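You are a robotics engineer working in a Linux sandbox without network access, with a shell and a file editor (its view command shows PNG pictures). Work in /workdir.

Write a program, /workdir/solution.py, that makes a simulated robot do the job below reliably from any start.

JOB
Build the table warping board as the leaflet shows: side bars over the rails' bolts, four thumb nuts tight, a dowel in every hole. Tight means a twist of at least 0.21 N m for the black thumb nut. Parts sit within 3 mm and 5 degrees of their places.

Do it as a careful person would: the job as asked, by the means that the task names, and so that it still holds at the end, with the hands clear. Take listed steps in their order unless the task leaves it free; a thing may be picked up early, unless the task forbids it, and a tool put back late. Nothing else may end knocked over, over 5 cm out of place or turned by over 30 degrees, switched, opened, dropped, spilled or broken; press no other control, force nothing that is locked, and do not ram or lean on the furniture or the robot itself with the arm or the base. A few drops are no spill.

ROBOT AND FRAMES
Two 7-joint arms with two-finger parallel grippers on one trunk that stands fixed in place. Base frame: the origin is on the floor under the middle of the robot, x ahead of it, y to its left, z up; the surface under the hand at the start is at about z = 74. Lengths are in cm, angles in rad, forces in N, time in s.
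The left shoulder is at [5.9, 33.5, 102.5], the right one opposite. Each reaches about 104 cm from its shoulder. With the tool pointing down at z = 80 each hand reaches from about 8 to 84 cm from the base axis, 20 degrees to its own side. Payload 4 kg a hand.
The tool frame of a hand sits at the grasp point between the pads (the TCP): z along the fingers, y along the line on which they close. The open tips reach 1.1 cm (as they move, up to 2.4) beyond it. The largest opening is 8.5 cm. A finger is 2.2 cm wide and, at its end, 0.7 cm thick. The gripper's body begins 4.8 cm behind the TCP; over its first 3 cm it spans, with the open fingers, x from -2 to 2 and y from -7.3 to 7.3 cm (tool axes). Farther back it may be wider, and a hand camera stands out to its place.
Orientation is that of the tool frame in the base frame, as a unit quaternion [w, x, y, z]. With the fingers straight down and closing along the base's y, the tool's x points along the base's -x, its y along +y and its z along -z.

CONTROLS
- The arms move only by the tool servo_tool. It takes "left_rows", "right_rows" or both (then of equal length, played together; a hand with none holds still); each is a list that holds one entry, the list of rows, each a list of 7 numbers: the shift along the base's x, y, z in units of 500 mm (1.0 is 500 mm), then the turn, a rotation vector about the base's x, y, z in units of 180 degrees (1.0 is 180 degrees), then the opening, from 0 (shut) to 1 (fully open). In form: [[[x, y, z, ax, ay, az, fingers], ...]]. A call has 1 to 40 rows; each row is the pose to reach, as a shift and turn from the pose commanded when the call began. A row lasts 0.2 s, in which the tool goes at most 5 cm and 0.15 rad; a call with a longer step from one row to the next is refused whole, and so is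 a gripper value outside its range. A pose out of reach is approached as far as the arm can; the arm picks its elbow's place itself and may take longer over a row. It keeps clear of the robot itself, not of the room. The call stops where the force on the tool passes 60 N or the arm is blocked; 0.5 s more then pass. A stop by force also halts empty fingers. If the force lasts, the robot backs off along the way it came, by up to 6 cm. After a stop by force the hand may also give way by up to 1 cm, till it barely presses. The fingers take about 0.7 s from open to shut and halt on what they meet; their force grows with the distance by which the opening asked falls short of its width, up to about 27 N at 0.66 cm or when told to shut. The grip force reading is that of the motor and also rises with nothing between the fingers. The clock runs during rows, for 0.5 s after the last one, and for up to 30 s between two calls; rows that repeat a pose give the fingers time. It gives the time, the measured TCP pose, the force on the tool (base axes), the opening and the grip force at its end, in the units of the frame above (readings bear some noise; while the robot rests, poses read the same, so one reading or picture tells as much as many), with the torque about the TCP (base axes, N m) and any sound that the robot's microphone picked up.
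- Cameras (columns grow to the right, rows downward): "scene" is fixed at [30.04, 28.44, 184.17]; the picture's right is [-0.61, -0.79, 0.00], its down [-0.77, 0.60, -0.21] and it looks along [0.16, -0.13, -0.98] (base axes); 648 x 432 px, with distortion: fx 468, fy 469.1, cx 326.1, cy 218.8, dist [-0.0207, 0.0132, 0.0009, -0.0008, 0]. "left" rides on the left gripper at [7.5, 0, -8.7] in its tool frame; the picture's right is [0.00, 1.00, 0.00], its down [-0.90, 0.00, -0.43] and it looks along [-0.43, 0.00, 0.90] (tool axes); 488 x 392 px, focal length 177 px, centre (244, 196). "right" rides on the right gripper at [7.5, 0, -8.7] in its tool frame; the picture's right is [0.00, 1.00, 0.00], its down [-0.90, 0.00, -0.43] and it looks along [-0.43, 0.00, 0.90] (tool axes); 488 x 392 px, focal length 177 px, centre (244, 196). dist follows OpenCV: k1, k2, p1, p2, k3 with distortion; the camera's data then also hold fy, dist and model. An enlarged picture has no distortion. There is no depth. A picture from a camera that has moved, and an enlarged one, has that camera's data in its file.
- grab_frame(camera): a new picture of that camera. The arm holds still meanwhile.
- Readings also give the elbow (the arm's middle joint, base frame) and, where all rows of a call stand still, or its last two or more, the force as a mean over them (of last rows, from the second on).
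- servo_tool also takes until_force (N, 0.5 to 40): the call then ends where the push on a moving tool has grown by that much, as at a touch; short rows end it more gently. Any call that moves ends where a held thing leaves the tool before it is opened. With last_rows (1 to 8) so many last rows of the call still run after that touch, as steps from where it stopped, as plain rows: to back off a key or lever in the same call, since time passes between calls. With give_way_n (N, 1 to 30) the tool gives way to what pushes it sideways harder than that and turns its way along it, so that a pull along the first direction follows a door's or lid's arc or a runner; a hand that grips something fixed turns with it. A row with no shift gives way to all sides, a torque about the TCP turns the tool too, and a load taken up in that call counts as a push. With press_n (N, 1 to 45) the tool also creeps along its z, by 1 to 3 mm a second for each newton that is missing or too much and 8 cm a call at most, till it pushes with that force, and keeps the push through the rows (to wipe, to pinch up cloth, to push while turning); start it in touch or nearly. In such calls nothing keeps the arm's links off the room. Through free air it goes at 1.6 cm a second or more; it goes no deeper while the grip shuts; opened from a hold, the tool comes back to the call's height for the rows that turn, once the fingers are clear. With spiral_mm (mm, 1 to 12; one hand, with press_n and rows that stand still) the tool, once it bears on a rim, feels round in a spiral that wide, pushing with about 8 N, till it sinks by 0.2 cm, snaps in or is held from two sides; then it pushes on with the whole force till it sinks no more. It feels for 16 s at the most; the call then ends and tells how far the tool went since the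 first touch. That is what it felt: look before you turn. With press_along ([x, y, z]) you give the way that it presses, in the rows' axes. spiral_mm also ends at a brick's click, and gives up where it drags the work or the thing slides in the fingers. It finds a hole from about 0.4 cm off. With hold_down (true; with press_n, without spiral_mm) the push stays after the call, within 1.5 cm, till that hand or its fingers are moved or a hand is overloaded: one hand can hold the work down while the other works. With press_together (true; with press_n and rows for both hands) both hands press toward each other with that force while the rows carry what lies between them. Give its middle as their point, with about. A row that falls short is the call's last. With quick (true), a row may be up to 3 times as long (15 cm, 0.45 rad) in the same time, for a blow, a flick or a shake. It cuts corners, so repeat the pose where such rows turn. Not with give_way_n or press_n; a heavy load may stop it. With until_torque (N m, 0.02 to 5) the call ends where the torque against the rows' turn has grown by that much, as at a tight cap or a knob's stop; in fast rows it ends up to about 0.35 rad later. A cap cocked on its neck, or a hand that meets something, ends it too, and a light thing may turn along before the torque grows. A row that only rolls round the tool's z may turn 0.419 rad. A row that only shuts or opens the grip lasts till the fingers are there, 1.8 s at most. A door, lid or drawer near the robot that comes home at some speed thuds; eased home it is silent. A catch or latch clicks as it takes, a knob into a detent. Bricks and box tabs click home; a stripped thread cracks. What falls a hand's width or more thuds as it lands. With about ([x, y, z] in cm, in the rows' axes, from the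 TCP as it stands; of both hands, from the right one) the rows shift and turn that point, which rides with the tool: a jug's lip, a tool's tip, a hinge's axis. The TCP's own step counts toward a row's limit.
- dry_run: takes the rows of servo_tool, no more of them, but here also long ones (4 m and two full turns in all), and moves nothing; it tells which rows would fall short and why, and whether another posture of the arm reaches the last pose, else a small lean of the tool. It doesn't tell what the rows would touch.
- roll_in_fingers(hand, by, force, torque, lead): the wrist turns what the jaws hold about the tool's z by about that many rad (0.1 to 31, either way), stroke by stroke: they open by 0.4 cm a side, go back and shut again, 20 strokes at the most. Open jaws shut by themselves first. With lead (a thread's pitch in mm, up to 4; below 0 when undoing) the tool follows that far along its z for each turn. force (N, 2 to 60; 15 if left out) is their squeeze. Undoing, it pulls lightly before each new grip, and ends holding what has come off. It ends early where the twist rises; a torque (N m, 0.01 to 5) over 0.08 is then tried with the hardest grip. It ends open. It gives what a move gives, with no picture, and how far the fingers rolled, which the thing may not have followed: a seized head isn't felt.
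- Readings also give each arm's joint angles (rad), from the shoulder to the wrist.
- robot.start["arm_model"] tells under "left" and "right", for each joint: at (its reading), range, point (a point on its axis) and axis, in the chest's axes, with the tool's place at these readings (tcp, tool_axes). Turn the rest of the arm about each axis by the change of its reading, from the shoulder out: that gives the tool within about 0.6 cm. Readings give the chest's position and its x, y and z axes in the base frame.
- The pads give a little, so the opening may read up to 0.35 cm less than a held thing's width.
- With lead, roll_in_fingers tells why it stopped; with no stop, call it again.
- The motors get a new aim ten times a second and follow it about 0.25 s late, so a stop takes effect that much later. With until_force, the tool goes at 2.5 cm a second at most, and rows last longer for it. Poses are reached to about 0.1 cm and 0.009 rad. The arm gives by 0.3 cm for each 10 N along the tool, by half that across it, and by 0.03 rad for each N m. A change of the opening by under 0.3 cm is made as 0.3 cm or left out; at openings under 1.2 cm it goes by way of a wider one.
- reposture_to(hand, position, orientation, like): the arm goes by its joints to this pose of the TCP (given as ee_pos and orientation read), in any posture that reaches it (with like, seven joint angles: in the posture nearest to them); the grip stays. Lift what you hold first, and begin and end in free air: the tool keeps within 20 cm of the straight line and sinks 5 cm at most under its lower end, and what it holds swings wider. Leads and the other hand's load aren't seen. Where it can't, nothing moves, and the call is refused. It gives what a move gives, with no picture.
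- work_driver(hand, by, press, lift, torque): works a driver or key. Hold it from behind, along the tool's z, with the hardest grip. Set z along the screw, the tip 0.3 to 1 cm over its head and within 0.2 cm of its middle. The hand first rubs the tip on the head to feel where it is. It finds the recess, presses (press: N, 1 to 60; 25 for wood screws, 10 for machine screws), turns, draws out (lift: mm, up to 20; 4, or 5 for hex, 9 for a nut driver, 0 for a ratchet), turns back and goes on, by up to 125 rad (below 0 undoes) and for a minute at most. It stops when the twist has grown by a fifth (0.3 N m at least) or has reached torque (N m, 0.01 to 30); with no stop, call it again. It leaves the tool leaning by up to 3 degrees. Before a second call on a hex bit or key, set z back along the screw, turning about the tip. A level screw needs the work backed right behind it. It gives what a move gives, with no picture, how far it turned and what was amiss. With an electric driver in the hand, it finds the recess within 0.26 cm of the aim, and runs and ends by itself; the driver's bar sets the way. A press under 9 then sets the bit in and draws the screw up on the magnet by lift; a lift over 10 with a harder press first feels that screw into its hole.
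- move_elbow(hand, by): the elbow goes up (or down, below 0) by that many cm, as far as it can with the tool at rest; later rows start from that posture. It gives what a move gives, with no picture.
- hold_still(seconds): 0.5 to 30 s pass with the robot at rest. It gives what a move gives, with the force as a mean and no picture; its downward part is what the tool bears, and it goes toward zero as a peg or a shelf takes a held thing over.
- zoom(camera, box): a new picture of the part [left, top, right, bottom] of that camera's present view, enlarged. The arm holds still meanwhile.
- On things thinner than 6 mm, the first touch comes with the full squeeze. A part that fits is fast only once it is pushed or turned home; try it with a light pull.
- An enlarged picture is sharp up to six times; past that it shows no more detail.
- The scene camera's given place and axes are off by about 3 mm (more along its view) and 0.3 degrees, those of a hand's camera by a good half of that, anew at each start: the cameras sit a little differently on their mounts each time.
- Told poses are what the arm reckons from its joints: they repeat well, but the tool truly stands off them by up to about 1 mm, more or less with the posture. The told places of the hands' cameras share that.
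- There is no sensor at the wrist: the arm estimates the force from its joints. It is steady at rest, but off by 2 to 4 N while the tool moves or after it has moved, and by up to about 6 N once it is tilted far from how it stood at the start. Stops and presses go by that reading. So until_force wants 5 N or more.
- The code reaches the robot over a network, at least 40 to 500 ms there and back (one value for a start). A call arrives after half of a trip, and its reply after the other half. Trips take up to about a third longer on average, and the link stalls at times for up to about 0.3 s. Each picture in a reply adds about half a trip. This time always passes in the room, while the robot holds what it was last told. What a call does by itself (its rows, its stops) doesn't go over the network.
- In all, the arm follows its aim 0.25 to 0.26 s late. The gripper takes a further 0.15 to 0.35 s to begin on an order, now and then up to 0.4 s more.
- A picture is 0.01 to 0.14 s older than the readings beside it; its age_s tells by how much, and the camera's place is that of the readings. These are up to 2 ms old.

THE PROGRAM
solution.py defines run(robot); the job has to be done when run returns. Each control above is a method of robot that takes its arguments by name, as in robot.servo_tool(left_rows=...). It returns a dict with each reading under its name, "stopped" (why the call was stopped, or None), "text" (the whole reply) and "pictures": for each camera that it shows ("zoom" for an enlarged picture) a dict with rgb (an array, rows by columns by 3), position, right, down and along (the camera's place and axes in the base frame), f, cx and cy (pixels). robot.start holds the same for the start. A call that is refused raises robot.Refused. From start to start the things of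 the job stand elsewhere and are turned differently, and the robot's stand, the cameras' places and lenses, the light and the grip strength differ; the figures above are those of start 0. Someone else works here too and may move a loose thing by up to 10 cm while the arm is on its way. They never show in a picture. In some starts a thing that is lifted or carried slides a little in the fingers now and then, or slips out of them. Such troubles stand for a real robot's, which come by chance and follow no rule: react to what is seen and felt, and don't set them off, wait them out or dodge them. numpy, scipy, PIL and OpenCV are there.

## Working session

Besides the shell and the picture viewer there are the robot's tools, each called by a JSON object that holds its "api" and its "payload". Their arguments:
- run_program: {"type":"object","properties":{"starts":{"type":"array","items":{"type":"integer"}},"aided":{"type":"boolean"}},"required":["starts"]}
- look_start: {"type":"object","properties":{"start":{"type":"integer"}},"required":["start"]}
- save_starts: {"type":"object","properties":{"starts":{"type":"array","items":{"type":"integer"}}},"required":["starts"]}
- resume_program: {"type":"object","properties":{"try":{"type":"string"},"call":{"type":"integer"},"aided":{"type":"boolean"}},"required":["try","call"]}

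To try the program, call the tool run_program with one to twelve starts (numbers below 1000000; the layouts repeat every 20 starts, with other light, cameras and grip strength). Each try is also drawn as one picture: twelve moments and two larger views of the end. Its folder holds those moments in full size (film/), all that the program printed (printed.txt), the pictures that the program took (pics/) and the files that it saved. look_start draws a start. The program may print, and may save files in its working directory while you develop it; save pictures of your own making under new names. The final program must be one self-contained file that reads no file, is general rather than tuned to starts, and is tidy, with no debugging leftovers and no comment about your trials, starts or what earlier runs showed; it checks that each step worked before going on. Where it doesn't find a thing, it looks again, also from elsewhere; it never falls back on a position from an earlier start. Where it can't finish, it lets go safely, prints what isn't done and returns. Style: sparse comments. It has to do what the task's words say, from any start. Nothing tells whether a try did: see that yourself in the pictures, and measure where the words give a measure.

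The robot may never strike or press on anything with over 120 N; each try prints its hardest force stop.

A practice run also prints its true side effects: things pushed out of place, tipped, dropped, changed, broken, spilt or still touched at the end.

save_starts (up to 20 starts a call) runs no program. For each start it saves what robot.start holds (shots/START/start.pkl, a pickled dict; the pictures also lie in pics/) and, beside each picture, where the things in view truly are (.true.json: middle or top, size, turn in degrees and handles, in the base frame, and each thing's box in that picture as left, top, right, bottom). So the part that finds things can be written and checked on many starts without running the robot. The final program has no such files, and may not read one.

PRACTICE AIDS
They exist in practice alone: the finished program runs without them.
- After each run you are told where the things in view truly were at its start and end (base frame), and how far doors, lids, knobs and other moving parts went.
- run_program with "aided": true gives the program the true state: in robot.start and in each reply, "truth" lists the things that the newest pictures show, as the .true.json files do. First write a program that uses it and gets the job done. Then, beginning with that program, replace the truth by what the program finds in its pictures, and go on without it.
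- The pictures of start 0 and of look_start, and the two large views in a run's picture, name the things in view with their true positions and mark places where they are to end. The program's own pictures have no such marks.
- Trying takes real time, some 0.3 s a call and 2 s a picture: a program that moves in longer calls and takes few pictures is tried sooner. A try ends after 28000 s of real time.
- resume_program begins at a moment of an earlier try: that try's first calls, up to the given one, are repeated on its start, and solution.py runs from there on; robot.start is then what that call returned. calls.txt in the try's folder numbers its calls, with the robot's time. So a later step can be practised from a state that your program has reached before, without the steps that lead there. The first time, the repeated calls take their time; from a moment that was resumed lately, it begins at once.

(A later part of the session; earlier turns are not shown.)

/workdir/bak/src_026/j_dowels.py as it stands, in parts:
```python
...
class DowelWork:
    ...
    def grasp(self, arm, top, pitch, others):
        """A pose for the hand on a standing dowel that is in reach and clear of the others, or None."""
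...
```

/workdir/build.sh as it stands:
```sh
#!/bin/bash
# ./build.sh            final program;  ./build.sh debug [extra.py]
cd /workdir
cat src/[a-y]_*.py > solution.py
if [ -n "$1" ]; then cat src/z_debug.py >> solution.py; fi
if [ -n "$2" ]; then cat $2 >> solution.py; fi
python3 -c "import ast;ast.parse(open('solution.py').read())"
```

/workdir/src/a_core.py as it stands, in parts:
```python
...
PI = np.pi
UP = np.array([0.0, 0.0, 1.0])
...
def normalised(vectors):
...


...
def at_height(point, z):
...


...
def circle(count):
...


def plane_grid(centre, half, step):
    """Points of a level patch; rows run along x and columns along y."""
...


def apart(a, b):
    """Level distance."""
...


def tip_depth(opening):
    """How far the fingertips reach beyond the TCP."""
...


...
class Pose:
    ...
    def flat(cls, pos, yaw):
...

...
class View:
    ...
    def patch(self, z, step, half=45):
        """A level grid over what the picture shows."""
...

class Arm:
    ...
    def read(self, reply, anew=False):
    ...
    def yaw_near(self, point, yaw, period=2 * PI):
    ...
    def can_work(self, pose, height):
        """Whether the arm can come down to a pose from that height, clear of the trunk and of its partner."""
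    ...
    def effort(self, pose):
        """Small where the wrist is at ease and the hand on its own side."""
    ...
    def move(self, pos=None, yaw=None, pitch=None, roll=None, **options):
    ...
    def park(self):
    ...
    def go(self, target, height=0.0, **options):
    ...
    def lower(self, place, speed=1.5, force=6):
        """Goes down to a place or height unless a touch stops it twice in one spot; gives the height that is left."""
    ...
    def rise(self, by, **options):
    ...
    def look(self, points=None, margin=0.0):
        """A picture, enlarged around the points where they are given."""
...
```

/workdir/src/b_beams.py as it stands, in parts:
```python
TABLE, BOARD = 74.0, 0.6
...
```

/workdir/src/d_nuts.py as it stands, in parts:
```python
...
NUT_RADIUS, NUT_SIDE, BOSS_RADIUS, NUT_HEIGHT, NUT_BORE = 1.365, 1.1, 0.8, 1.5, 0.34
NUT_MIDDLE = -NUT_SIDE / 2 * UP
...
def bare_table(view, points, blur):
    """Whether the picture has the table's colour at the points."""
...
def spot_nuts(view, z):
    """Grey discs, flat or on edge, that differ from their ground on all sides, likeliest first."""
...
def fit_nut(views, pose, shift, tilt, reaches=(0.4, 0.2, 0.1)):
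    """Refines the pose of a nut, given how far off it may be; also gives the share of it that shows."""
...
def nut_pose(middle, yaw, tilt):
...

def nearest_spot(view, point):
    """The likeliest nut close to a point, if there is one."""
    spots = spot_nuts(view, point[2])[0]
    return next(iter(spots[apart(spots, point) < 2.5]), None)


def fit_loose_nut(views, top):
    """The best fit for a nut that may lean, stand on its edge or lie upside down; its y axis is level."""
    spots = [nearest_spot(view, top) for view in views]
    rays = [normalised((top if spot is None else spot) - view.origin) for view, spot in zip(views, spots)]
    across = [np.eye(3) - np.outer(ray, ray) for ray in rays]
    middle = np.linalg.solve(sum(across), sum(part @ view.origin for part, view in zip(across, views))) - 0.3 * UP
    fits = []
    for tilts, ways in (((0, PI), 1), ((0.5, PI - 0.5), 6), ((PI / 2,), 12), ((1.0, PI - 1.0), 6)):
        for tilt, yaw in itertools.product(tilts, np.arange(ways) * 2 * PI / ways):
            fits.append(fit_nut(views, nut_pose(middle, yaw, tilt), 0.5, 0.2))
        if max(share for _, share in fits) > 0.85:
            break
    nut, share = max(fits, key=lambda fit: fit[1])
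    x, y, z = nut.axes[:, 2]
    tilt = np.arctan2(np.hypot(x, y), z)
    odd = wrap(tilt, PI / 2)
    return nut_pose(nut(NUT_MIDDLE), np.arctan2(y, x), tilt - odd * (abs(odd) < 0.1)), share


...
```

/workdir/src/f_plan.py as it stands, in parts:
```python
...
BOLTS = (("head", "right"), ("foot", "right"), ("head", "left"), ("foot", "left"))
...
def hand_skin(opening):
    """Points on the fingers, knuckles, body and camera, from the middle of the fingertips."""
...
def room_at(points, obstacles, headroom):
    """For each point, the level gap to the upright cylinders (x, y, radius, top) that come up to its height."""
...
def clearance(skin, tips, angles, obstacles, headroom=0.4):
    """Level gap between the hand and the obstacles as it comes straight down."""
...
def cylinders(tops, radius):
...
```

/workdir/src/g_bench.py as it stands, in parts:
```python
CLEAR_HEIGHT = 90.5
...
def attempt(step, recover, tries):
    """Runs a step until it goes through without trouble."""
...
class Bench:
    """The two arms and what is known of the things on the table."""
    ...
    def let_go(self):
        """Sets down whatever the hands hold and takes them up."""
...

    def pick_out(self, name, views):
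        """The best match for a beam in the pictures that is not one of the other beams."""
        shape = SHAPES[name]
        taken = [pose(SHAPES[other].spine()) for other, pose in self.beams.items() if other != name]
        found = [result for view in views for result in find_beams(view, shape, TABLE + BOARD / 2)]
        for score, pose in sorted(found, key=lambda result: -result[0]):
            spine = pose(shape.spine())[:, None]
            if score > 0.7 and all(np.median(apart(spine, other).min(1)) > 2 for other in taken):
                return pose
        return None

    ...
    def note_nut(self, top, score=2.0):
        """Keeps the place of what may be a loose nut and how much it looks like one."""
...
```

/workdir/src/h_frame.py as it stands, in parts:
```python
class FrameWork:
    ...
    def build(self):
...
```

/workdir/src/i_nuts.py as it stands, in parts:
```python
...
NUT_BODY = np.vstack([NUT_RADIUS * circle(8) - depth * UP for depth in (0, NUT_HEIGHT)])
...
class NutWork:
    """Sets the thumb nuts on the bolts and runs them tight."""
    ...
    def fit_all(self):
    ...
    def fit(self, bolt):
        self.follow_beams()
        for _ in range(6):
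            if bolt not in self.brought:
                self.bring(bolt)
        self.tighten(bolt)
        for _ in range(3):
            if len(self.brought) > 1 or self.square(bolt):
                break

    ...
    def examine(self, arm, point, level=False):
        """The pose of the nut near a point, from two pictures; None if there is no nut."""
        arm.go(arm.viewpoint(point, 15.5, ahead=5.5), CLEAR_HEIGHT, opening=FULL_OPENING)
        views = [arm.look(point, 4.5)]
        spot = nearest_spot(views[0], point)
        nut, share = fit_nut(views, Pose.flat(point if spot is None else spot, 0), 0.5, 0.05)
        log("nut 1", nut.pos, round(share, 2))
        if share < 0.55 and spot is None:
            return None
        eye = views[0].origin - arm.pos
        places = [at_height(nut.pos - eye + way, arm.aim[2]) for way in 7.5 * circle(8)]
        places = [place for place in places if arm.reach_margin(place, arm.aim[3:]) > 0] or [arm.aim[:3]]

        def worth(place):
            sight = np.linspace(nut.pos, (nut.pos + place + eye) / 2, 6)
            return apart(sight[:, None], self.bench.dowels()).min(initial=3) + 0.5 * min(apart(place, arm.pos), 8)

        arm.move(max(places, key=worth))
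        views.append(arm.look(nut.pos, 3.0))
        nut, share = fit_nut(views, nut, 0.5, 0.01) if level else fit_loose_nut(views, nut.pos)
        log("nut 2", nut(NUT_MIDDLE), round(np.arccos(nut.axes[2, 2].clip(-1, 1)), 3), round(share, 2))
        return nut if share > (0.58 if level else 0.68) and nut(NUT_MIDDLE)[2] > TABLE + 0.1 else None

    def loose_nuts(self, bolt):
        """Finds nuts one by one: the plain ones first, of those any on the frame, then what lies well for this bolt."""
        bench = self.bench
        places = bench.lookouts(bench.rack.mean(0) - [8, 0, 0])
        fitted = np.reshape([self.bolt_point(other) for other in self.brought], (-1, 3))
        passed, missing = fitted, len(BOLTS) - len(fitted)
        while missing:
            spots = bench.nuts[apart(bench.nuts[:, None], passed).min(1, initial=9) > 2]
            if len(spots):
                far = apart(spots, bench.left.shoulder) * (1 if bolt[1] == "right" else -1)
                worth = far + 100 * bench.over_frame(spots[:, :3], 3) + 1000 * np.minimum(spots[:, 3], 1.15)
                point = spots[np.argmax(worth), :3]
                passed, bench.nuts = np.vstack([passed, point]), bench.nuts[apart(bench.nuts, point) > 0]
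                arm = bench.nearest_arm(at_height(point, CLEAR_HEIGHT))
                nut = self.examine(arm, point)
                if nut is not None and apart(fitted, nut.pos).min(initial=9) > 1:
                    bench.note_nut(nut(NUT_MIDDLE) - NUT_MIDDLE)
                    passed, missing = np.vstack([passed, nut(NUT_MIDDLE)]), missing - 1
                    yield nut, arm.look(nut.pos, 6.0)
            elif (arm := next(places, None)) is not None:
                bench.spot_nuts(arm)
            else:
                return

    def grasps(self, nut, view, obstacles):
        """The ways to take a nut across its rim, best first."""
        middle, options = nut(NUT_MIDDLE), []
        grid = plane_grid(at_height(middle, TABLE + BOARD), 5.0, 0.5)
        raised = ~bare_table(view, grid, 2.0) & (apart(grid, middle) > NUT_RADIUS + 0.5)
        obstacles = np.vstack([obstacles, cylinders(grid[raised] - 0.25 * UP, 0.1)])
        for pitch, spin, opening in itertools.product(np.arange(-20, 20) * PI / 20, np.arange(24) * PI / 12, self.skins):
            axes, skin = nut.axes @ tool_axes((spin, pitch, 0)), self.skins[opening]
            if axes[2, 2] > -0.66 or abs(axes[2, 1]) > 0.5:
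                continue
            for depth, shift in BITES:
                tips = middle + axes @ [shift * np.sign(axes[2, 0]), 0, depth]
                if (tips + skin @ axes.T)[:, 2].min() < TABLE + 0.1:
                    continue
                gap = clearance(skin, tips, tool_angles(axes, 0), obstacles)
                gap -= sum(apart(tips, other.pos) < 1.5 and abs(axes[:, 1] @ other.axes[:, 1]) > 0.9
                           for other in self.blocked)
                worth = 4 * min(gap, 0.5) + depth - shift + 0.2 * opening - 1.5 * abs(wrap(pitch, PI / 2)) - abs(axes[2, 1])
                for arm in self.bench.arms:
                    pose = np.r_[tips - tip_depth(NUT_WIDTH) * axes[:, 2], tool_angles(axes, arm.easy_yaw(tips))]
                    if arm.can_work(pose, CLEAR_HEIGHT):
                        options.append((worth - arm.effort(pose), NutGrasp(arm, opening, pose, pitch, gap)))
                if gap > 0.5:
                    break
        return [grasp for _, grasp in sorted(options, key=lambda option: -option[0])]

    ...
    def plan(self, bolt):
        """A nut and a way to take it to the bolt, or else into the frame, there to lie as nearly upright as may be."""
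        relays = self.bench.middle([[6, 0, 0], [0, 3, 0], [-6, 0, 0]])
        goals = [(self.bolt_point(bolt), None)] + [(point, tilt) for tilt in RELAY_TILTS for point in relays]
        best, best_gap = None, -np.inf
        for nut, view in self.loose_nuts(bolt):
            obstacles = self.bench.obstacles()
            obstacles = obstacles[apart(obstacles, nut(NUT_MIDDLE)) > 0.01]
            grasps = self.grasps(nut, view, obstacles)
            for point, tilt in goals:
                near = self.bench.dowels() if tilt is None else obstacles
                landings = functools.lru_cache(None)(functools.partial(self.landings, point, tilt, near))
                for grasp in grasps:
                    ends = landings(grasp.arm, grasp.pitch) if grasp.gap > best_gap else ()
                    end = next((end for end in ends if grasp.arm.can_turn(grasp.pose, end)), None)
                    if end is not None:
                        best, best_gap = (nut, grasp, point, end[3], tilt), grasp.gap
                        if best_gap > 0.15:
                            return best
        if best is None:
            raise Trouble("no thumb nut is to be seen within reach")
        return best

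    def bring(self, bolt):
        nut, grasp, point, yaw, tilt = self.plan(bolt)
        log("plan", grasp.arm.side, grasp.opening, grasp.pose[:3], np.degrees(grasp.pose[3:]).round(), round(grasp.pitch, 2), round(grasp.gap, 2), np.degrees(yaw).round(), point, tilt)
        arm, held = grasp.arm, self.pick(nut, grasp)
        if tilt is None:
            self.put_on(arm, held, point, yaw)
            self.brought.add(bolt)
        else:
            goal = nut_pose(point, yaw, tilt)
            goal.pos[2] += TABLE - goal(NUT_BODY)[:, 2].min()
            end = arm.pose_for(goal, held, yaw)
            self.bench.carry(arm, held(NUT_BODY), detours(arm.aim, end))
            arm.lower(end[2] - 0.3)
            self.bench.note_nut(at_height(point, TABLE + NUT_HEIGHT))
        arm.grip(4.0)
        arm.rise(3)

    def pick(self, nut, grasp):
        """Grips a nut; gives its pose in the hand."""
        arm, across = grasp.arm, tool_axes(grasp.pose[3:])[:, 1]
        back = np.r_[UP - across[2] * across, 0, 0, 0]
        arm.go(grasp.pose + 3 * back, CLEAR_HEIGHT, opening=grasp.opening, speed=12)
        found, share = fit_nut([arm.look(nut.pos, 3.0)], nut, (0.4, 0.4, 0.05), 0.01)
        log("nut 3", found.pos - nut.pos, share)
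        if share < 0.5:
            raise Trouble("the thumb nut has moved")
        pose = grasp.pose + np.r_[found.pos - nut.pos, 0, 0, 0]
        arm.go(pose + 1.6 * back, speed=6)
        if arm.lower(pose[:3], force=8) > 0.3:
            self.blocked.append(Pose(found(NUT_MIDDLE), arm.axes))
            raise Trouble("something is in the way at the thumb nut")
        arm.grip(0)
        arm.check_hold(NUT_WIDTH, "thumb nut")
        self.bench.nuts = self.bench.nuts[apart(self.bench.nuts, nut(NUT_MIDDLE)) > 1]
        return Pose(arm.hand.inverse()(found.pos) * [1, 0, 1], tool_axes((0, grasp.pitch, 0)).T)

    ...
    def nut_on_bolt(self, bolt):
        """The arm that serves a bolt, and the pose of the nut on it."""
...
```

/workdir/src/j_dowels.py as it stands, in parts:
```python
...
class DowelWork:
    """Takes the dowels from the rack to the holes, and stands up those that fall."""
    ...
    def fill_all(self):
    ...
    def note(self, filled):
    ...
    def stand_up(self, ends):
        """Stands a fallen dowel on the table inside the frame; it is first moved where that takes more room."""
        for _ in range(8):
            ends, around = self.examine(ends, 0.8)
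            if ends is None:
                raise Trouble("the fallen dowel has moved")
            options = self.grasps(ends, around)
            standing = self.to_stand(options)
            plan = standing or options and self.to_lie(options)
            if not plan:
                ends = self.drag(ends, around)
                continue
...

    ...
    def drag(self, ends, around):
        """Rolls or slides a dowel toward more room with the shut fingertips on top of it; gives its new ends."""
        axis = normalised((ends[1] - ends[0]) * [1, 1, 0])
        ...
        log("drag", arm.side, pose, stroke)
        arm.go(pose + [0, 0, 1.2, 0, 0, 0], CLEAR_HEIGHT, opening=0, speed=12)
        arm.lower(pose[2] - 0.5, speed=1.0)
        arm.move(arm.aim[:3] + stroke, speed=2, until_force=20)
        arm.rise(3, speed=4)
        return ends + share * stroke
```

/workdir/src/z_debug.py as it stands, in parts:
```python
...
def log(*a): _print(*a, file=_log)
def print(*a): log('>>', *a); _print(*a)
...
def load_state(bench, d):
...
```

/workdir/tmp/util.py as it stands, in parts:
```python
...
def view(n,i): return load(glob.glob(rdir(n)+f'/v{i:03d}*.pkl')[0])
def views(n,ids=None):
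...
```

```bash
cd /workdir && python3 - <<'EOF'
p='src/i_nuts.py'; s=open(p).read()
s=s.replace("""                    bench.note_nut(nut(NUT_MIDDLE) - NUT_MIDDLE)
                    passed, missing = np.vstack([passed, nut(NUT_MIDDLE)]), missing - 1
                    yield nut, arm.look(nut.pos, 6.0)
""","""                    bench.note_nut(nut(NUT_MIDDLE) - NUT_MIDDLE)
                    passed, missing = np.vstack([passed, nut(NUT_MIDDLE)]), missing - 1
                    yield nut, self.surroundings(arm, nut(NUT_MIDDLE))
""")
s=s.replace('''    def grasps(self, nut, view, obstacles):
        """The ways to take a nut across its rim, best first."""
        middle, options = nut(NUT_MIDDLE), []
        grid = plane_grid(at_height(middle, TABLE + BOARD), 5.0, 0.5)
        raised = ~bare_table(view, grid, 2.0) & (apart(grid, middle) > NUT_RADIUS + 0.5)
        obstacles = np.vstack([obstacles, cylinders(grid[raised] - 0.25 * UP, 0.1)])
''','''    def surroundings(self, arm, middle):
        """The obstacles around a nut; what is not bare table is taken to be as high as the tray."""
        grid, known = plane_grid(at_height(middle, TABLE + BOARD), 5.0, 0.5), self.bench.obstacles()
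        raised = ~bare_table(arm.look(middle, 6.0), grid, 2.0) & (apart(grid, middle) > NUT_RADIUS + 0.5)
        return np.vstack([known[apart(known, middle) > 0.01], cylinders(grid[raised] - 0.25 * UP, 0.1)])

    def grasps(self, nut, obstacles):
        """The ways to take a nut across its rim, best first."""
        middle, options = nut(NUT_MIDDLE), []
''')
s=s.replace("""        for nut, view in self.loose_nuts(bolt):
            obstacles = self.bench.obstacles()
            obstacles = obstacles[apart(obstacles, nut(NUT_MIDDLE)) > 0.01]
            grasps = self.grasps(nut, view, obstacles)
""","""        for nut, obstacles in self.loose_nuts(bolt):
            grasps = self.grasps(nut, obstacles)
""")
s=s.replace("best, best_gap = (nut, grasp, point, end[3], tilt), grasp.gap","best, best_gap = (nut, obstacles, grasp, point, end[3], tilt), grasp.gap")
s=s.replace("nut, grasp, point, yaw, tilt = self.plan(bolt)\n","nut, obstacles, grasp, point, yaw, tilt = self.plan(bolt)\n")
s=s.replace("""        arm, held = grasp.arm, self.pick(nut, grasp)
""","""        if grasp.gap < -0.2:
            return self.drag(nut, obstacles)
        arm, held = grasp.arm, self.pick(nut, grasp)
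""")
s=s.replace('''    def pick(self, nut, grasp):''','''    def drag(self, nut, obstacles):
        """Slides a nut toward more room."""
        middle, heights, skin, options = nut(NUT_MIDDLE), nut(NUT_BODY)[:, 2], hand_skin(0), []
        for way, yaw, arm in itertools.product(circle(16), np.arange(8) * PI / 8, self.bench.arms):
            tips, angles = at_height(middle + 0.4 * way, heights.max()), (arm.yaw_near(middle, yaw, PI), 0, 0)
            pose = np.r_[tips + tip_depth(0) * UP, angles]
            if arm.can_work(pose, CLEAR_HEIGHT):
                gap = min(clearance(skin, tips + step * way, angles, obstacles, 0.1) for step in (0, 2, 4))
                room = room_at(at_height(middle, heights.min()) + np.outer([1, 2.5, 4], way), obstacles, 0)
                options.append((8 * min(gap, 0.3) + np.minimum(room, 3).sum() - arm.effort(pose), arm, pose, 4 * way))
        _, arm, pose, stroke = max(options, key=lambda option: option[0])
        log("drag nut", arm.side, pose, stroke, _)
        self.bench.drag(arm, pose, stroke)
        self.bench.nuts = self.bench.nuts[apart(self.bench.nuts, middle) > 1]
        self.bench.note_nut(middle - NUT_MIDDLE + 0.8 * stroke)

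    def pick(self, nut, grasp):''')
s=s.replace("""        spot = nearest_spot(views[0], point)
        nut, share = fit_nut(views, Pose.flat(point if spot is None else spot, 0), 0.5, 0.05)
        log("nut 1", nut.pos, round(share, 2))
        if share < 0.55 and spot is None:
            return None
""","""        spots = spots_near(views[0], point)
        nut, share = max((fit_nut(views, Pose.flat(top, 0), 0.5, 0.05) for top in spots), key=lambda fit: fit[1])
        log("nut 1", nut.pos, round(share, 2))
        if share < 0.55 and len(spots) == 1:
            return None
""")
s=s.replace("""        for _ in range(6):
            if bolt not in self.brought:""","""        for _ in range(8):
            if bolt not in self.brought:""")
open(p,'w').write(s)

p='src/d_nuts.py'; s=open(p).read()
a=s.index("def nearest_spot"); b=s.index("    nut, share = max(fits, key=lambda fit: fit[1])\n    x, y, z")
s=s[:a]+'''def spots_near(view, point):
    """Where a nut close to a point may have its top, likeliest first; the point itself comes last."""
    spots = spot_nuts(view, point[2])[0]
    return np.vstack([spots[apart(spots, point) < 2.5], point])


def fit_loose_nut(views, top):
    """The best fit for a nut that may lean, stand on its edge or lie upside down; its y axis is level."""
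    rays = [normalised(spots_near(view, top)[0] - view.origin) for view in views]
    across = [np.eye(3) - np.outer(ray, ray) for ray in rays]
    sighted = np.linalg.solve(sum(across), sum(part @ view.origin for part, view in zip(across, views)))
    fits = []
    for tilts, ways in (((0, PI), 1), ((0.5, PI - 0.5), 6), ((PI / 2,), 12), ((1.0, PI - 1.0), 6)):
        starts = (sighted, top) if ways == 1 or apart(sighted, top) > 0.6 else (sighted,)
        for start, tilt, yaw in itertools.product(starts, tilts, np.arange(ways) * 2 * PI / ways):
            fits.append(fit_nut(views, nut_pose(start - 0.4 * UP, yaw, tilt), 0.5, 0.2))
        if max(share for _, share in fits) > 0.85:
            break
'''+s[b:]
open(p,'w').write(s)

p='src/g_bench.py'; s=open(p).read()
s=s.replace('''    def pick_out(self''','''    def drag(self, arm, pose, stroke):
        """Sets the shut fingertips on top of a thing and draws it along."""
        arm.go(pose + [0, 0, 1.2, 0, 0, 0], CLEAR_HEIGHT, opening=0, speed=12)
        arm.lower(pose[2] - 1.0, speed=1.0)
        arm.move(arm.aim[:3] + stroke, speed=2, until_force=20)
        arm.rise(3, speed=4)

    def pick_out(self''')
open(p,'w').write(s)

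p='src/j_dowels.py'; s=open(p).read()
s=s.replace("""        arm.go(pose + [0, 0, 1.2, 0, 0, 0], CLEAR_HEIGHT, opening=0, speed=12)
        arm.lower(pose[2] - 0.5, speed=1.0)
        arm.move(arm.aim[:3] + stroke, speed=2, until_force=20)
        arm.rise(3, speed=4)
""","""        self.bench.drag(arm, pose, stroke)
""")
s=s.replace('''"""Rolls or slides a dowel toward more room with the shut fingertips on top of it; gives its new ends."""''','''"""Rolls or slides a dowel toward more room; gives its new ends."""''')
open(p,'w').write(s)
EOF
cd tmp; sed -i 's/^    spot=S.nearest_spot.*/    sp=S.spots_near(vs[0],S.at_height(p,75.8))/; s/^    n,s1=.*/    n,s1=max((S.fit_nut(vs[:1],S.Pose.flat(t,0),0.5,0.05) for t in sp),key=lambda f:f[1])/' n3.py; python3 n3.py | tr '|' '\n' | awk '{ok=($2=="up"&&$5<0.8)||($2=="DOWN"&&$5>2.5)||($2=="EDGE"&&$5==1.57); if(!ok||$6<0.8)print}'; cat mkstate.py; cat t9.py; ls ../runs/036_start5/state*
```

```text
 34 up 0.85 77.9 0.13 0.73 4.0 
 47 up 0.9 77.79 0.0 0.79 5.1 
 
import sys,pickle,numpy as np
sys.path.insert(0,'/workdir/tmp')
from util import rdir
d=pickle.load(open(rdir(sys.argv[1])+f'/state{int(sys.argv[2]):04d}.pkl','rb'))
def c(x):
    if isinstance(x,np.ndarray): return x.tolist()
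    if isinstance(x,dict): return {k:c(v) for k,v in x.items()}
    if isinstance(x,(list,)): return [c(v) for v in x]
    if isinstance(x,tuple): return tuple(c(v) for v in x)
    if isinstance(x,np.generic): return x.item()
    return x
print('STATE =',repr(c(d)))
STATE = {'beams': {'head': ([54.618615372909936, 20.935641464164426, 74.06500138808288], [[-0.006721987396984663, 0.9999774068048972, -2.7662028396953863e-05], [-0.9999774070728605, -0.006721986974770987, 1.5328065453722262e-05], [1.5141775349168849e-05, 2.776443849356183e-05, 0.9999999994999312]]), 'right': ([42.50880412984504, 5.051135437077437, 74.06501600011542], [[-0.9999996725379643, -0.0008092418521637997, 7.182562490768882e-06], [0.0008092421241603302, -0.9999996718435422, 3.794723640561622e-05], [7.1518516418912365e-06, 3.7953036411463865e-05, 0.9999999992542091]]), 'left': ([42.789743147717964, 36.9995368492465, 74.0649383418901], [[0.9999999772948838, -0.0002117172851850683, -2.420791505847264e-05], [0.0002117166731886476, 0.9999999772684703, -2.5280608145983447e-05], [2.4213266849914195e-05, 2.5275482352743286e-05, 0.999999999387434]]), 'foot': ([30.72625903935577, 21.07691917384886, 74.06500225955723], [[-0.009618545468947963, 0.999953740035812, 3.703313469944256e-05], [-0.9999537407181103, -0.009618545364891515, -2.9869021278065837e-06], [-2.6305590677103927e-06, -3.7060151227152844e-05, 0.9999999993098125]])}, 'rack': [[39.619999999999976, -14.83999999999995, 85.79999999999997], [44.17999999999994, -5.840000000000009, 85.79999999999997], [39.619999999999976, -5.840000000000009, 85.79999999999997], [44.17999999999994, -10.279999999999982, 85.79999999999997], [39.739999999999974, -10.399999999999979, 85.79999999999997], [44.17999999999994, -14.83999999999995, 85.79999999999997], [48.61999999999992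, -5.840000000000009, 85.79999999999997], [39.739999999999974, -19.39999999999992, 85.79999999999997], [48.61999999999992, -14.83999999999995, 85.79999999999997], [48.73999999999992, -10.399999999999979, 85.79999999999997], [48.61999999999992, -19.39999999999992, 85.79999999999997], [44.17999999999994, -19.39999999999992, 85.79999999999997]], 'standing': [], 'nuts': [[36.07783336221061, -24.872080023721296, 75.8]], 'mounts': [[-0.12719475810686323, -0.0006510093315909479, -0.13281344818348906, 0.0009176266629793813, 0.002790094182245369, 0.0004191837078972194], [-0.03288291123296945, -0.1758831986135458, 0.14356581848317493, -0.0029006736126923676, 0.0007583493591884028, 0.0006259122753459773]], 'cal': [True, True], 'step': 'fit', 'args': (('head', 'left'),), 'brought': {('head', 'right'), ('foot', 'right')}}
def edges9(view,pose):
    rim=NUT_RADIUS*circle(48)
    parts=[outline(view,pose(np.vstack([rim,rim-1.1*UP])),0.2),outline(view,pose(rim),0.2),outline(view,pose(NUT_BORE*circle(24)),0.2)]
    p,n=(np.vstack(x) for x in zip(*parts))
    keep=np.unique(p.round(3),axis=0,return_index=True)[1]
    p,n=p[keep],n[keep]
    k=np.abs(((p-pose.pos)@view.tool)[:,1])<1.1
    return p[k],n[k]
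def put_on(self, arm, bolt, held, angles):
    b=self.bench; o=arm.partner
    arm.go(arm.pose([42,12,96],PI/2+0.5),96)
    p=arm.hand(held.pos)
    for pitch,dz in ((1.2,0),(1.5,0)):
        t=facing(p,12,(o.easy_yaw(p),pitch,0),3)
        if o.reach_margin(t[:3],t[3:])>0 and o.follow(o.route(t,100)): o.look(p,2.5)
    def above(point,gap,held): 
        return arm.pose_for(Pose.flat(point+(1.0+gap+1.4)*UP,(arm.hand*held).yaw),held)
    point=self.bolt_point(bolt)
    arm.go(np.r_[point+[0,0,6.7],angles],CLEAR_HEIGHT)
    held=arm.hand.inverse()*Pose.flat(arm.hand(held.pos),angles[0])
    R=about_z(angles[0])
    tests=[(x,0,0) for x in (0.06,0,-0.06,-0.12,0.12,0.18,0.24)]+[(0.06,y,0) for y in (0.06,0.12,-0.06,-0.12)]+[(0.2,0.1,1),(-0.2,0,1),(0.06,-0.3,1),(0.06,0,1),(0.4,0.1,1)]
    for dx,dy,sp in tests:
        arm.go(above(point,3,held),speed=6)
        v=arm.look([point,arm.hand(held.pos)],2.5)
        nut,sh=fit_body([v],edges9,arm.hand*held,np.array([0.3,0.1,0.2,0.01,0.1,0.001]),(0.3,0.15,0.08))
        held=arm.hand.inverse()*nut
        point,c=fit_bolt(v,point)
        arm.settle(above(point+R@[dx,dy,0],0.3,held),[held(-1.4*UP)],0.03,speed=6)
        off=((arm.hand*held)(-1.4*UP)-point)@R
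        arm.move(above(point+R@[dx,dy,0],-0.9,held)[:3],speed=1.0,until_force=6)
        d1=(arm.hand*held)(-1.4*UP)[2]-point[2]-1
        d2=None
        if sp:
            arm.move(press_n=8,spiral_mm=4,press_along=[0,0,-1],rest=2)
            d2=((arm.hand*held)(-1.4*UP)-point-UP)@R
        v=arm.look(arm.hand(held.pos),2.5)
        n2,sh2=fit_body([v],edges9,arm.hand*held,np.array([0.3,0.1,0.2,0.01,0.1,0.001]),(0.3,0.15,0.08))
        log('TRY',dx,dy,'off',off[:2].round(3),'loc',held.pos,'tilt %.3f'%nut.tilt,'sh %.2f c %.2f'%(sh,c),'bolt',point,'down %.2f'%d1,d2,'seen',(n2.pos-point)@R,'%.3f %.2f'%(n2.tilt,sh2))
        arm.move(arm.aim[:3]+UP,speed=3)
    raise SystemError
NutWork.put_on=put_on
def run(robot):
    bench=Bench(robot); load_state(bench,STATE)
    w=NutWork(bench); bench.follow_frame()
    try: w.bring(('head','left'))
    except SystemError: pass
../runs/036_start5/state0163.pkl
../runs/036_start5/state0188.pkl
../runs/036_start5/state0216.pkl
../runs/036_start5/state0243.pkl
../runs/036_start5/state0270.pkl
../runs/036_start5/state0300.pkl
../runs/036_start5/state0324.pkl
../runs/036_start5/state0355.pkl
../runs/036_start5/state0418.pkl
../runs/036_start5/state0476.pkl
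../runs/036_start5/state0494.pkl
../runs/036_start5/state0619.pkl
../runs/036_start5/state0745.pkl
../runs/036_start5/state0762.pkl
../runs/036_start5/state0896.pkl
../runs/036_start5/state0915.pkl
```

```bash
cd /workdir && cat > tmp/res.py <<'EOF'
def run(robot):
    bench = Bench(robot); load_state(bench, STATE)
    try:
        if STATE['step'] in ('fit', 'fit_all'):
            w = NutWork(bench)
            if STATE['step'] == 'fit_all': w.fit_all()
            else:
                w.brought = set(STATE['brought']); w.threaded = set(w.brought) - {STATE['args'][0]}
                for bolt in BOLTS[BOLTS.index(STATE['args'][0]):]: attempt(lambda: w.fit(bolt), w.recover, 8)
            print('nuts done')
        if 'NO_DOWELS' not in globals():
            d = DowelWork(bench)
            if STATE['step'] == 'fill': d.note(set(STATE['filled']))
            d.fill_all()
            print('dowels done')
    except Trouble as t:
        print('Not done', t)
    bench.let_go(); bench.left.park(); bench.right.park()
EOF
cat > mk <<'EOF'
#!/bin/bash
# ./mk RUN.START CALL [patch.py] : debug build that goes on from a saved state
cd /workdir
( [ -n "$3" ] && cat $3; python3 tmp/mkstate.py $1 $2; cat tmp/res.py ) > tmp/_res.py
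./build.sh d tmp/_res.py
EOF
chmod +x mk; cat > tmp/p_notight.py <<'EOF'
NutWork.tighten = lambda self, bolt: self.nut_on_bolt(bolt)
NutWork.square = lambda self, bolt: True
NO_DOWELS = 1
EOF
./mk 36.5 476 tmp/p_notight.py
```

```text
(no output)
```

{"api": "resume_program", "payload": {"try": "036_start5", "call": 476, "aided": true}}

```text
start 5: the program ran to its end; ended at 1883 s after 621 calls; force stops 0; side effects: none; picture: runs/037_start5/film.png
truly, at the start (base frame, cm): head rail middle [50.3, 19.8, 75.7], turned -83.0 degrees; foot rail middle [42.4, 48.9, 76.3], turned -4.0 degrees; side bar middle [42.9, 55.9, 75.8], turned -94.0 degrees; side bar middle [43.3, 62.9, 75.8], turned -94.0 degrees; birch dowel middle [39.5, -5.7, 80.3], turned -90.0 degrees; birch dowel middle [39.5, -10.2, 80.3], turned -90.0 degrees; birch dowel middle [39.5, -14.7, 80.3], turned -90.0 degrees; birch dowel middle [39.5, -19.2, 80.3], turned -90.0 degrees; birch dowel middle [44.0, -5.7, 80.3], turned -90.0 degrees; birch dowel middle [44.0, -10.2, 80.3], turned -90.0 degrees; birch dowel middle [44.0, -14.7, 80.3], turned -90.0 degrees; birch dowel middle [44.0, -19.2, 80.3], turned -90.0 degrees; birch dowel middle [48.5, -5.7, 80.3], turned -90.0 degrees; birch dowel middle [48.5, -10.2, 80.3], turned -90.0 degrees; birch dowel middle [48.5, -14.7, 80.3], turned -90.0 degrees; birch dowel middle [48.5, -19.2, 80.3], turned -90.0 degrees
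truly, at the end (base frame, cm): head rail middle [53.5, 20.9, 75.7], turned -94.0 degrees; foot rail middle [29.6, 22.3, 75.7], turned -94.0 degrees; side bar middle [40.6, 5.5, 75.2], turned -93.0 degrees; side bar middle [42.5, 37.6, 75.2], turned -93.0 degrees; birch dowel middle [39.5, -5.7, 80.3], turned -90.0 degrees; birch dowel middle [39.5, -10.2, 80.3], turned -90.0 degrees; birch dowel middle [39.5, -14.7, 80.3], turned -90.0 degrees; birch dowel middle [39.5, -19.2, 80.3], turned -90.0 degrees; birch dowel middle [44.0, -5.7, 80.3], turned -90.0 degrees; birch dowel middle [44.0, -10.2, 80.3], turned -90.0 degrees; birch dowel middle [44.0, -14.7, 80.3], turned -90.0 degrees; birch dowel middle [44.0, -19.2, 80.3], turned -90.0 degrees; birch dowel middle [48.5, -5.7, 80.3], turned -90.0 degrees; birch dowel middle [48.5, -10.2, 80.3], turned -90.0 degrees; birch dowel middle [48.5, -14.7, 80.3], turned -90.0 degrees; birch dowel middle [48.5, -19.2, 80.3], turned -90.0 degrees
nuts done
```

```bash
cd /workdir; W=150 ./lg 037_start5 | grep -v "^carry\|^frame\|^follow\|^settled\|^nut?" | tail -42
```

```text
nut 1 [33.37 10.23 75.72] 0.99
nut 2 [33.32 10.29 75.07] 0.0 0.93
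plan left 3.4 [34.33 11.51 76.65] [230. -45.   0.] -0.79 -0.3 239.0 [41.18 15.6  73.96] 0.0
drag nut left [33.47 10.66 78.03  2.36  0.    0.  ] [1.53 3.7  0.  ] 11.001115173345061
nut 1 [34.53 13.08 75.86] 0.13
nut 1 [49.33  7.9  75.57] 0.32
nut 1 [52.7  79.72 73.92] 0.35
nut 2 [53.03 80.22 78.27] 1.974 0.43
nut 1 [53.1  73.91 75.56] 0.48
nut 2 [53.47 74.62 80.13] 2.093 0.4
nut 1 [52.31 78.91 73.59] 0.53
nut 2 [52.7  78.19 73.94] 1.703 0.29
nut 1 [55.05 81.08 74.35] 0.34
nut 2 [54.82 81.4  75.87] 1.571 0.48
nut 1 [32.66 34.9  74.99] 0.31
nut 2 [32.76 35.5  75.47] 1.715 0.27
nut 1 [51.36 34.49 74.31] 0.21
nut 2 [51.45 34.27 75.02] 1.754 0.23
nut 1 [57.7  74.83 76.08] 0.45
nut 2 [57.53 74.71 76.07] 2.484 0.45
nut 1 [49.99 82.71 74.75] 0.59
nut 2 [50.26 82.69 74.  ] 2.144 0.46
nut 1 [50.19 -4.32 76.26] 0.29
nut 2 [50.37 -3.96 73.35] 1.571 0.41
nut 1 [49.99 74.48 75.9 ] 0.25
nut 2 [50.18 73.85 76.77] 1.693 0.33
nut 1 [33.32 10.65 75.72] 1.0
nut 2 [33.31 10.72 75.04] 0.0 0.9
plan left 3.4 [34.62 11.6  76.62] [214. -45.   0.] -0.79 0.04 239.0 [41.18 15.6  73.96] 0.0
nut 3 [ 0.04  0.04 -0.04] 0.9572649572649573
nut 1 [41.15 15.44 75.7 ] 1.0
nut 2 [41.12 15.45 75.06] 0.0 0.94
plan left 4.2 [41.12 15.45 76.86] [159.   0.   0.] 0.0 4.24 242.0 [30.46 38.23 76.4 ] None
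nut 3 [ 0.06  0.01 -0.07] 1.0
in hand [ 0.07 -0.03 -0.1 ] 0.003 0.98 [-0.98 -1.84  3.6 ]
bolt [0.05 0.02 0.  ] 0.81
nut down -0.39279949861217167
in hand [-0.02  0.    0.03] 0.003 0.98 [0.01 0.   2.04]
nut 1 [30.52 38.28 78.35] 0.9
nut 2 [30.51 38.29 77.88] 0.014 0.88
on bolt [0.05 0.07 2.03]
>> nuts done
```

```bash
cd /workdir && grep -A7 "^drag nut" runs/037_start5/log.txt | cut -c1-230 | head -40; grep -h -A6 "^drag " runs/0{27,28,29,30,31,32}_*/log.txt | cut -c1-200 | head -24
```

```text
drag nut left [33.38  9.84 78.1   3.14  0.    0.  ] [2.83 2.83 0.  ] 10.505390210657604
  [810] l [33.35  9.86 79.26] [179.9  -0.2   0. ] F [-1.3  0.1  0.2] M [0.02, -0.13, -0.1] w 0.0 j [ 0.6  0.6 -0.1  2.1  0.2  0.5 -0.9]
  [813] l [33.41  9.84 77.87] [179.9  -0.1   0. ] F [-1.9  0.7  1. ] M [-0.15, -0.3, -0.16] w 0.0 j [ 0.6  0.6 -0.1  2.1  0.2  0.4 -0.9] stopped in row 10 (left hand): the force on the tool changed by as much as was asked; the com
  [814] l [33.4   9.84 77.87] [179.9  -0.1   0. ] F [-2.   1.1  1. ] M [-0.12, -0.27, -0.15] w 0.0 j [ 0.6  0.6 -0.1  2.1  0.2  0.4 -0.9] stopped in row 3 (left hand): the force on the tool changed by as much as was asked; the com
  [816] l [36.21 12.67 77.89] [179.9  -0.1   0. ] F [-2.6  0.1  1.6] M [0.01, -0.46, -0.13] w 0.0 j [ 0.5  0.6 -0.1  2.1  0.2  0.4 -0.8]
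  [818] l [36.25 12.66 80.94] [179.9   0.    0.1] F [-0.7  1.4  0.2] M [-0.2, -0.14, -0.19] w 0.0 j [ 0.5  0.5 -0.2  2.1  0.2  0.5 -0.7]
  [820] l [30.9  15.08 91.22] [143.6   0.4  -0.3] F [ 0.3 -0.8  0.4] M [0.12, 0.02, -0.01] w 8.52 j [ 0.3  0.2 -0.4  2.1  0.1  0.8 -0.1]
  view 4 call 16
--
drag nut left [33.32  9.9  78.07  1.96  0.    0.  ] [2.83 2.83 0.  ] 10.513077731037052
  [862] l [33.26  9.92 79.25] [112.4  -0.1   0.2] F [-0.1  0.6 -0.4] M [-0.03, -0.16, -0.2] w 0.0 j [ 0.4  0.6 -0.5  2.1  0.5  0.5 -0. ]
  [865] l [33.29  9.89 77.87] [112.4  -0.    0.2] F [0.1 0.9 0. ] M [-0.16, -0.02, -0.1] w 0.0 j [ 0.4  0.6 -0.4  2.1  0.6  0.5 -0.1] stopped in row 9 (left hand): the force on the tool changed by as much as was asked; the command
  [866] l [33.3   9.89 77.87] [112.4  -0.    0.2] F [ 0.   1.1 -0.2] M [-0.16, -0.04, -0.11] w 0.0 j [ 0.4  0.6 -0.4  2.1  0.6  0.5 -0.1] stopped in row 3 (left hand): the force on the tool changed by as much as was asked; the com
  [869] l [36.13 12.76 77.91] [112.4  -0.    0.2] F [-1.3  0.  -0.8] M [0.1, -0.26, -0.1] w 0.0 j [ 0.3  0.6 -0.4  2.1  0.6  0.5  0. ]
  [870] l [36.18 12.77 80.86] [112.4  -0.    0.2] F [-0.5  0.7 -0.4] M [-0.11, -0.12, -0.19] w 0.0 j [ 0.2  0.6 -0.5  2.1  0.5  0.6  0.1]
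  [872] l [30.83 15.14 91.16] [143.9   0.1  -0.5] F [-1.1 -1.1  0.5] M [0.12, -0.12, -0.12] w 8.48 j [ 0.2  0.2 -0.6  2.1  0.2  0.8 -0.2]
  view 26 call 55
--
drag nut left [33.36  9.96 78.08  2.75  0.    0.  ] [2.83 2.83 0.  ] 10.701137433809043
  [915] l [33.34 10.03 79.19] [157.7  -0.   -0.2] F [-0.4  0.4  1.3] M [0.04, -0.07, -0.01] w 0.0 j [ 0.3  0.6 -0.5  2.1  0.6  0.5 -0.9]
  [917] l [33.35  9.94 77.89] [157.7  -0.   -0.2] F [-0.7 -0.1  1. ] M [0.16, -0.07, -0.16] w 0.0 j [ 0.4  0.6 -0.5  2.1  0.6  0.5 -0.9] stopped in row 9 (left hand): the force on the tool changed by as much as was asked; the comm
  [919] l [33.37  9.93 77.89] [157.7  -0.   -0.2] F [-0.2  0.3  1. ] M [0.08, -0.1, -0.08] w 0.0 j [ 0.4  0.6 -0.5  2.1  0.6  0.5 -0.9] stopped in row 3 (left hand): the force on the tool changed by as much as was asked; the comma
  [921] l [36.21 12.77 77.93] [157.7  -0.   -0.2] F [-1.3  0.6 -0.2] M [-0.07, -0.16, -0.13] w 0.0 j [ 0.3  0.6 -0.5  2.1  0.6  0.5 -0.8]
  [923] l [36.23 12.78 80.88] [157.7   0.1  -0.2] F [-0.7  0.3 -1. ] M [-0.01, -0.11, -0.1] w 0.0 j [ 0.2  0.6 -0.5  2.1  0.5  0.6 -0.7]
  [924] l [30.85 15.27 91.12] [143.7   0.2  -0.2] F [ 1.3  0.2 -0.9] M [0.07, 0.1, -0.05] w 8.48 j [-0.1  0.3 -0.8  2.1  0.3  0.8 -0.3]
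  view 48 call 94
--
drag nut left [33.46 10.13 78.07  2.36  0.    0.  ] [2.83 2.83 0.  ] 10.89324411071285
  [1132] l [33.43 10.16 79.22] [134.8  -0.3  -0.1] F [-0.7 -1.1  1. ] M [0.31, -0.16, -0.13] w 0.0 j [ 0.5  0.6 -0.3  2.1  0.4  0.5 -0.3]
  [1134] l [33.51 10.14 77.91] [134.8  -0.3  -0.1] F [-1.8 -0.7  1.3] M [0.24, -0.27, -0.16] w 0.0 j [ 0.5  0.6 -0.3  2.1  0.4  0.4 -0.3] stopped in row 10 (left hand): the force on the tool changed by as much as was asked; the co
  [1136] l [33.51 10.14 77.91] [134.8  -0.3  -0.1] F [-1.4 -0.9  0.9] M [0.23, -0.24, -0.14] w 0.0 j [ 0.5  0.6 -0.3  2.1  0.4  0.4 -0.3] stopped in row 3 (left hand): the force on the tool changed by as much as was asked; the com
  [1138] l [36.32 12.99 77.87] [135.   -0.3  -0. ] F [-1.3 -0.2 -0.2] M [-0.06, -0.23, -0.12] w 0.0 j [ 0.4  0.6 -0.3  2.1  0.4  0.5 -0.2]
  [1140] l [36.32 12.95 80.92] [135.   -0.1  -0.1] F [-0.8  0.6 -1. ] M [-0.06, -0.24, -0.08] w 0.0 j [ 0.3  0.5 -0.3  2.1  0.3  0.6 -0.1]
  [1142] l [30.9  15.33 91.1 ] [144.3   0.3  -0.1] F [-0.3 -0.8 -0.1] M [0.23, -0.04, -0.05] w 8.52 j [ 0.2  0.2 -0.4  2.1  0.1  0.8 -0.1]
  view 126 call 224
--
drag nut left [33.38 10.37 78.08  2.36  0.    0.  ] [1.53 3.7  0.  ] 10.899668562162507
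  [1377] l [33.39 10.45 79.28] [135.2   0.1   0.3] F [0.3 0.  0.5] M [0.06, 0.02, -0.1] w 0.0 j [ 0.2  0.6 -0.6  2.1  0.7  0.6 -0.6]
  [1380] l [33.41 10.41 77.86] [135.2   0.1   0.3] F [-0.7  0.6  0.9] M [0.0, -0.08, -0.11] w 0.0 j [ 0.3  0.7 -0.6  2.1  0.7  0.5 -0.6] stopped in row 11 (left hand): the force on the tool changed by as much as was asked; the com
  [1381] l [33.41 10.41 77.86] [135.2   0.1   0.3] F [-0.5  0.8  0.3] M [-0.05, -0.07, -0.12] w 0.0 j [ 0.3  0.7 -0.6  2.1  0.7  0.5 -0.6] stopped in row 3 (left hand): the force on the tool changed by as much as was asked; the co
drag left [45.49 13.61 77.66  3.2   0.    0.  ] [-2.   -0.12  0.  ]
  [3081] l [45.47 13.62 78.79] [183.3  -0.2   0.2] F [0.7 0.5 0.7] M [-0.32, 0.09, -0.22] w 0.0 j [ 0.4  0.7 -0.   1.9 -0.   0.6 -0.5]
  [3083] l [45.54 13.6  77.55] [183.3  -0.1   0.3] F [1.3 0.7 1. ] M [-0.35, 0.07, -0.12] w 0.0 j [ 0.4  0.7 -0.   1.9 -0.   0.6 -0.5] stopped in row 9 (left hand): the force on the tool changed by as
  [3085] l [45.55 13.61 77.56] [183.3  -0.1   0.2] F [0.9 0.8 0.8] M [-0.39, 0.08, -0.29] w 0.0 j [ 0.4  0.7  0.   1.9 -0.   0.6 -0.5] stopped in row 2 (left hand): the force on the tool changed by as
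  [3086] l [43.54 13.5  77.56] [183.3  -0.1   0.3] F [-0.3 -0.1  1.1] M [-0.19, -0.15, -0.14] w 0.0 j [ 0.5  0.7  0.   1.9 -0.   0.5 -0.5]
  [3088] l [43.5  13.53 80.56] [183.3  -0.1   0.3] F [-0.4 -0.4 -1.1] M [-0.22, -0.05, -0.24] w 0.0 j [ 0.5  0.6  0.   1.9 -0.   0.6 -0.5]
  [3090] l [42.92 16.61 91.16] [155.5   0.3  -0.3] F [0.8 0.1 0.7] M [-0.31, 0.24, -0.19] w 8.53 j [ 0.3  0.4 -0.1  1.9  0.1  0.9 -0. ]
--
drag left [45.52 13.61 77.62  3.2   0.    0.  ] [-2.   -0.12  0.  ]
  [3098] l [45.48 13.57 78.8 ] [183.6   0.   -0.1] F [1.2 0.6 1. ] M [-0.38, 0.27, -0.22] w 0.0 j [ 0.5  0.7  0.   1.9 -0.   0.6 -0.5]
  [3101] l [45.52 13.59 77.54] [183.6   0.1   0. ] F [-0.1  0.  -0.6] M [-0.33, -0.16, -0.11] w 0.0 j [ 0.5  0.7  0.   1.9 -0.   0.6 -0.5] stopped in row 9 (left hand): the force on the tool changed b
  [3102] l [45.55 13.59 77.54] [183.6   0.1   0. ] F [ 0.1 -0.2  0. ] M [-0.31, -0.01, -0.15] w 0.0 j [ 0.5  0.7  0.   1.9 -0.   0.6 -0.5] stopped in row 3 (left hand): the force on the tool changed b
  [3104] l [43.51 13.53 77.57] [183.6   0.1   0. ] F [-0.7 -1.1  0.7] M [0.05, -0.07, -0.19] w 0.0 j [ 0.5  0.7  0.   1.9 -0.   0.5 -0.5]
  [3105] l [43.47 13.44 80.51] [183.6   0.1   0. ] F [ 1.3  0.  -1. ] M [-0.3, 0.17, -0.2] w 0.0 j [ 0.5  0.6  0.   1.9 -0.   0.6 -0.5]
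  [3108] l [42.99 16.68 91.21] [155.7   0.1  -0. ] F [ 0.3 -0.2  0.1] M [-0.24, 0.03, -0.17] w 8.53 j [ 0.3  0.4 -0.1  1.9  0.   0.9 -0. ]
--
drag left [44.77 16.59 77.65  3.2   0.    0.  ] [-1.3  -0.08  0.  ]
  [3115] l [44.69 16.61 78.8 ] [183.4  -0.2  -0. ] F [ 0.  -0.2  0.3] M [-0.44, 0.01, -0.21] w 0.0 j [ 0.4  0.6  0.   1.9 -0.   0.6 -0.4]
  [3117] l [44.8  16.6  77.56] [183.4  -0.2   0.1] F [-0.7 -0.7  1.6] M [-0.08, -0.12, -0.09] w 0.0 j [ 0.4  0.7  0.   1.9 -0.   0.5 -0.4] stopped in row 9 (left hand): the force on the tool changed b
  [3119] l [44.78 16.6  77.56] [183.4  -0.2   0.1] F [-1.  -0.3  1.5] M [-0.11, -0.21, -0.14] w 0.0 j [ 0.4  0.7  0.   1.9 -0.   0.5 -0.4] stopped in row 3 (left hand): the force on the tool changed b
  [3120] l [43.45 16.47 77.58] [183.3  -0.2   0.1] F [ 0.7  0.2 -0.3] M [-0.37, 0.14, -0.27] w 0.0 j [ 0.4  0.7  0.   2.  -0.   0.5 -0.4]
  [3122] l [43.46 16.54 80.54] [183.4  -0.2   0.1] F [-0.9 -1.1  0.5] M [-0.08, -0.12, -0.05] w 0.0 j [ 0.4  0.6  0.   2.  -0.   0.6 -0.4]
  [3124] l [43.11 16.69 91.13] [155.6   0.2  -0.2] F [-0.4 -0.3 -0.7] M [-0.07, -0.04, -0.22] w 8.53 j [ 0.4  0.4 -0.1  1.9  0.   0.9 -0. ]
--
```

```bash
cd /workdir && python3 - <<'EOF'
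p='src/g_bench.py'; s=open(p).read()
s=s.replace("""        arm.move(arm.aim[:3] + stroke, speed=2, until_force=20)
""","""        arm.rise(-0.2)
        arm.move(arm.aim[:3] + stroke, speed=2, until_force=20)
""")
open(p,'w').write(s)
EOF
./mk 36.5 476 tmp/p_notight.py
```

```text
(no output)
```

{"api": "resume_program", "payload": {"try": "036_start5", "call": 476, "aided": true}}

```text
start 5: the program ran to its end; ended at 855 s after 42 calls; force stops 0; side effects: none; picture: runs/038_start5/film.png
truly, at the start (base frame, cm): head rail middle [50.3, 19.8, 75.7], turned -83.0 degrees; foot rail middle [42.4, 48.9, 76.3], turned -4.0 degrees; side bar middle [42.9, 55.9, 75.8], turned -94.0 degrees; side bar middle [43.3, 62.9, 75.8], turned -94.0 degrees; birch dowel middle [39.5, -5.7, 80.3], turned -90.0 degrees; birch dowel middle [39.5, -10.2, 80.3], turned -90.0 degrees; birch dowel middle [39.5, -14.7, 80.3], turned -90.0 degrees; birch dowel middle [39.5, -19.2, 80.3], turned -90.0 degrees; birch dowel middle [44.0, -5.7, 80.3], turned -90.0 degrees; birch dowel middle [44.0, -10.2, 80.3], turned -90.0 degrees; birch dowel middle [44.0, -14.7, 80.3], turned -90.0 degrees; birch dowel middle [44.0, -19.2, 80.3], turned -90.0 degrees; birch dowel middle [48.5, -5.7, 80.3], turned -90.0 degrees; birch dowel middle [48.5, -10.2, 80.3], turned -90.0 degrees; birch dowel middle [48.5, -14.7, 80.3], turned -90.0 degrees; birch dowel middle [48.5, -19.2, 80.3], turned -90.0 degrees
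truly, at the end (base frame, cm): head rail middle [53.5, 20.9, 75.7], turned -94.0 degrees; foot rail middle [29.5, 22.3, 75.7], turned -94.0 degrees; side bar middle [40.6, 5.6, 75.2], turned -93.0 degrees; side bar middle [42.5, 37.6, 75.2], turned -93.0 degrees; birch dowel middle [39.5, -5.7, 80.3], turned -90.0 degrees; birch dowel middle [39.5, -10.2, 80.3], turned -90.0 degrees; birch dowel middle [39.5, -14.7, 80.3], turned -90.0 degrees; birch dowel middle [39.5, -19.2, 80.3], turned -90.0 degrees; birch dowel middle [44.0, -5.7, 80.3], turned -90.0 degrees; birch dowel middle [44.0, -10.2, 80.3], turned -90.0 degrees; birch dowel middle [44.0, -14.7, 80.3], turned -90.0 degrees; birch dowel middle [44.0, -19.2, 80.3], turned -90.0 degrees; birch dowel middle [48.5, -5.7, 80.3], turned -90.0 degrees; birch dowel middle [48.5, -10.2, 80.3], turned -90.0 degrees; birch dowel middle [48.5, -14.7, 80.3], turned -90.0 degrees; birch dowel middle [48.5, -19.2, 80.3], turned -90.0 degrees
nuts done
```

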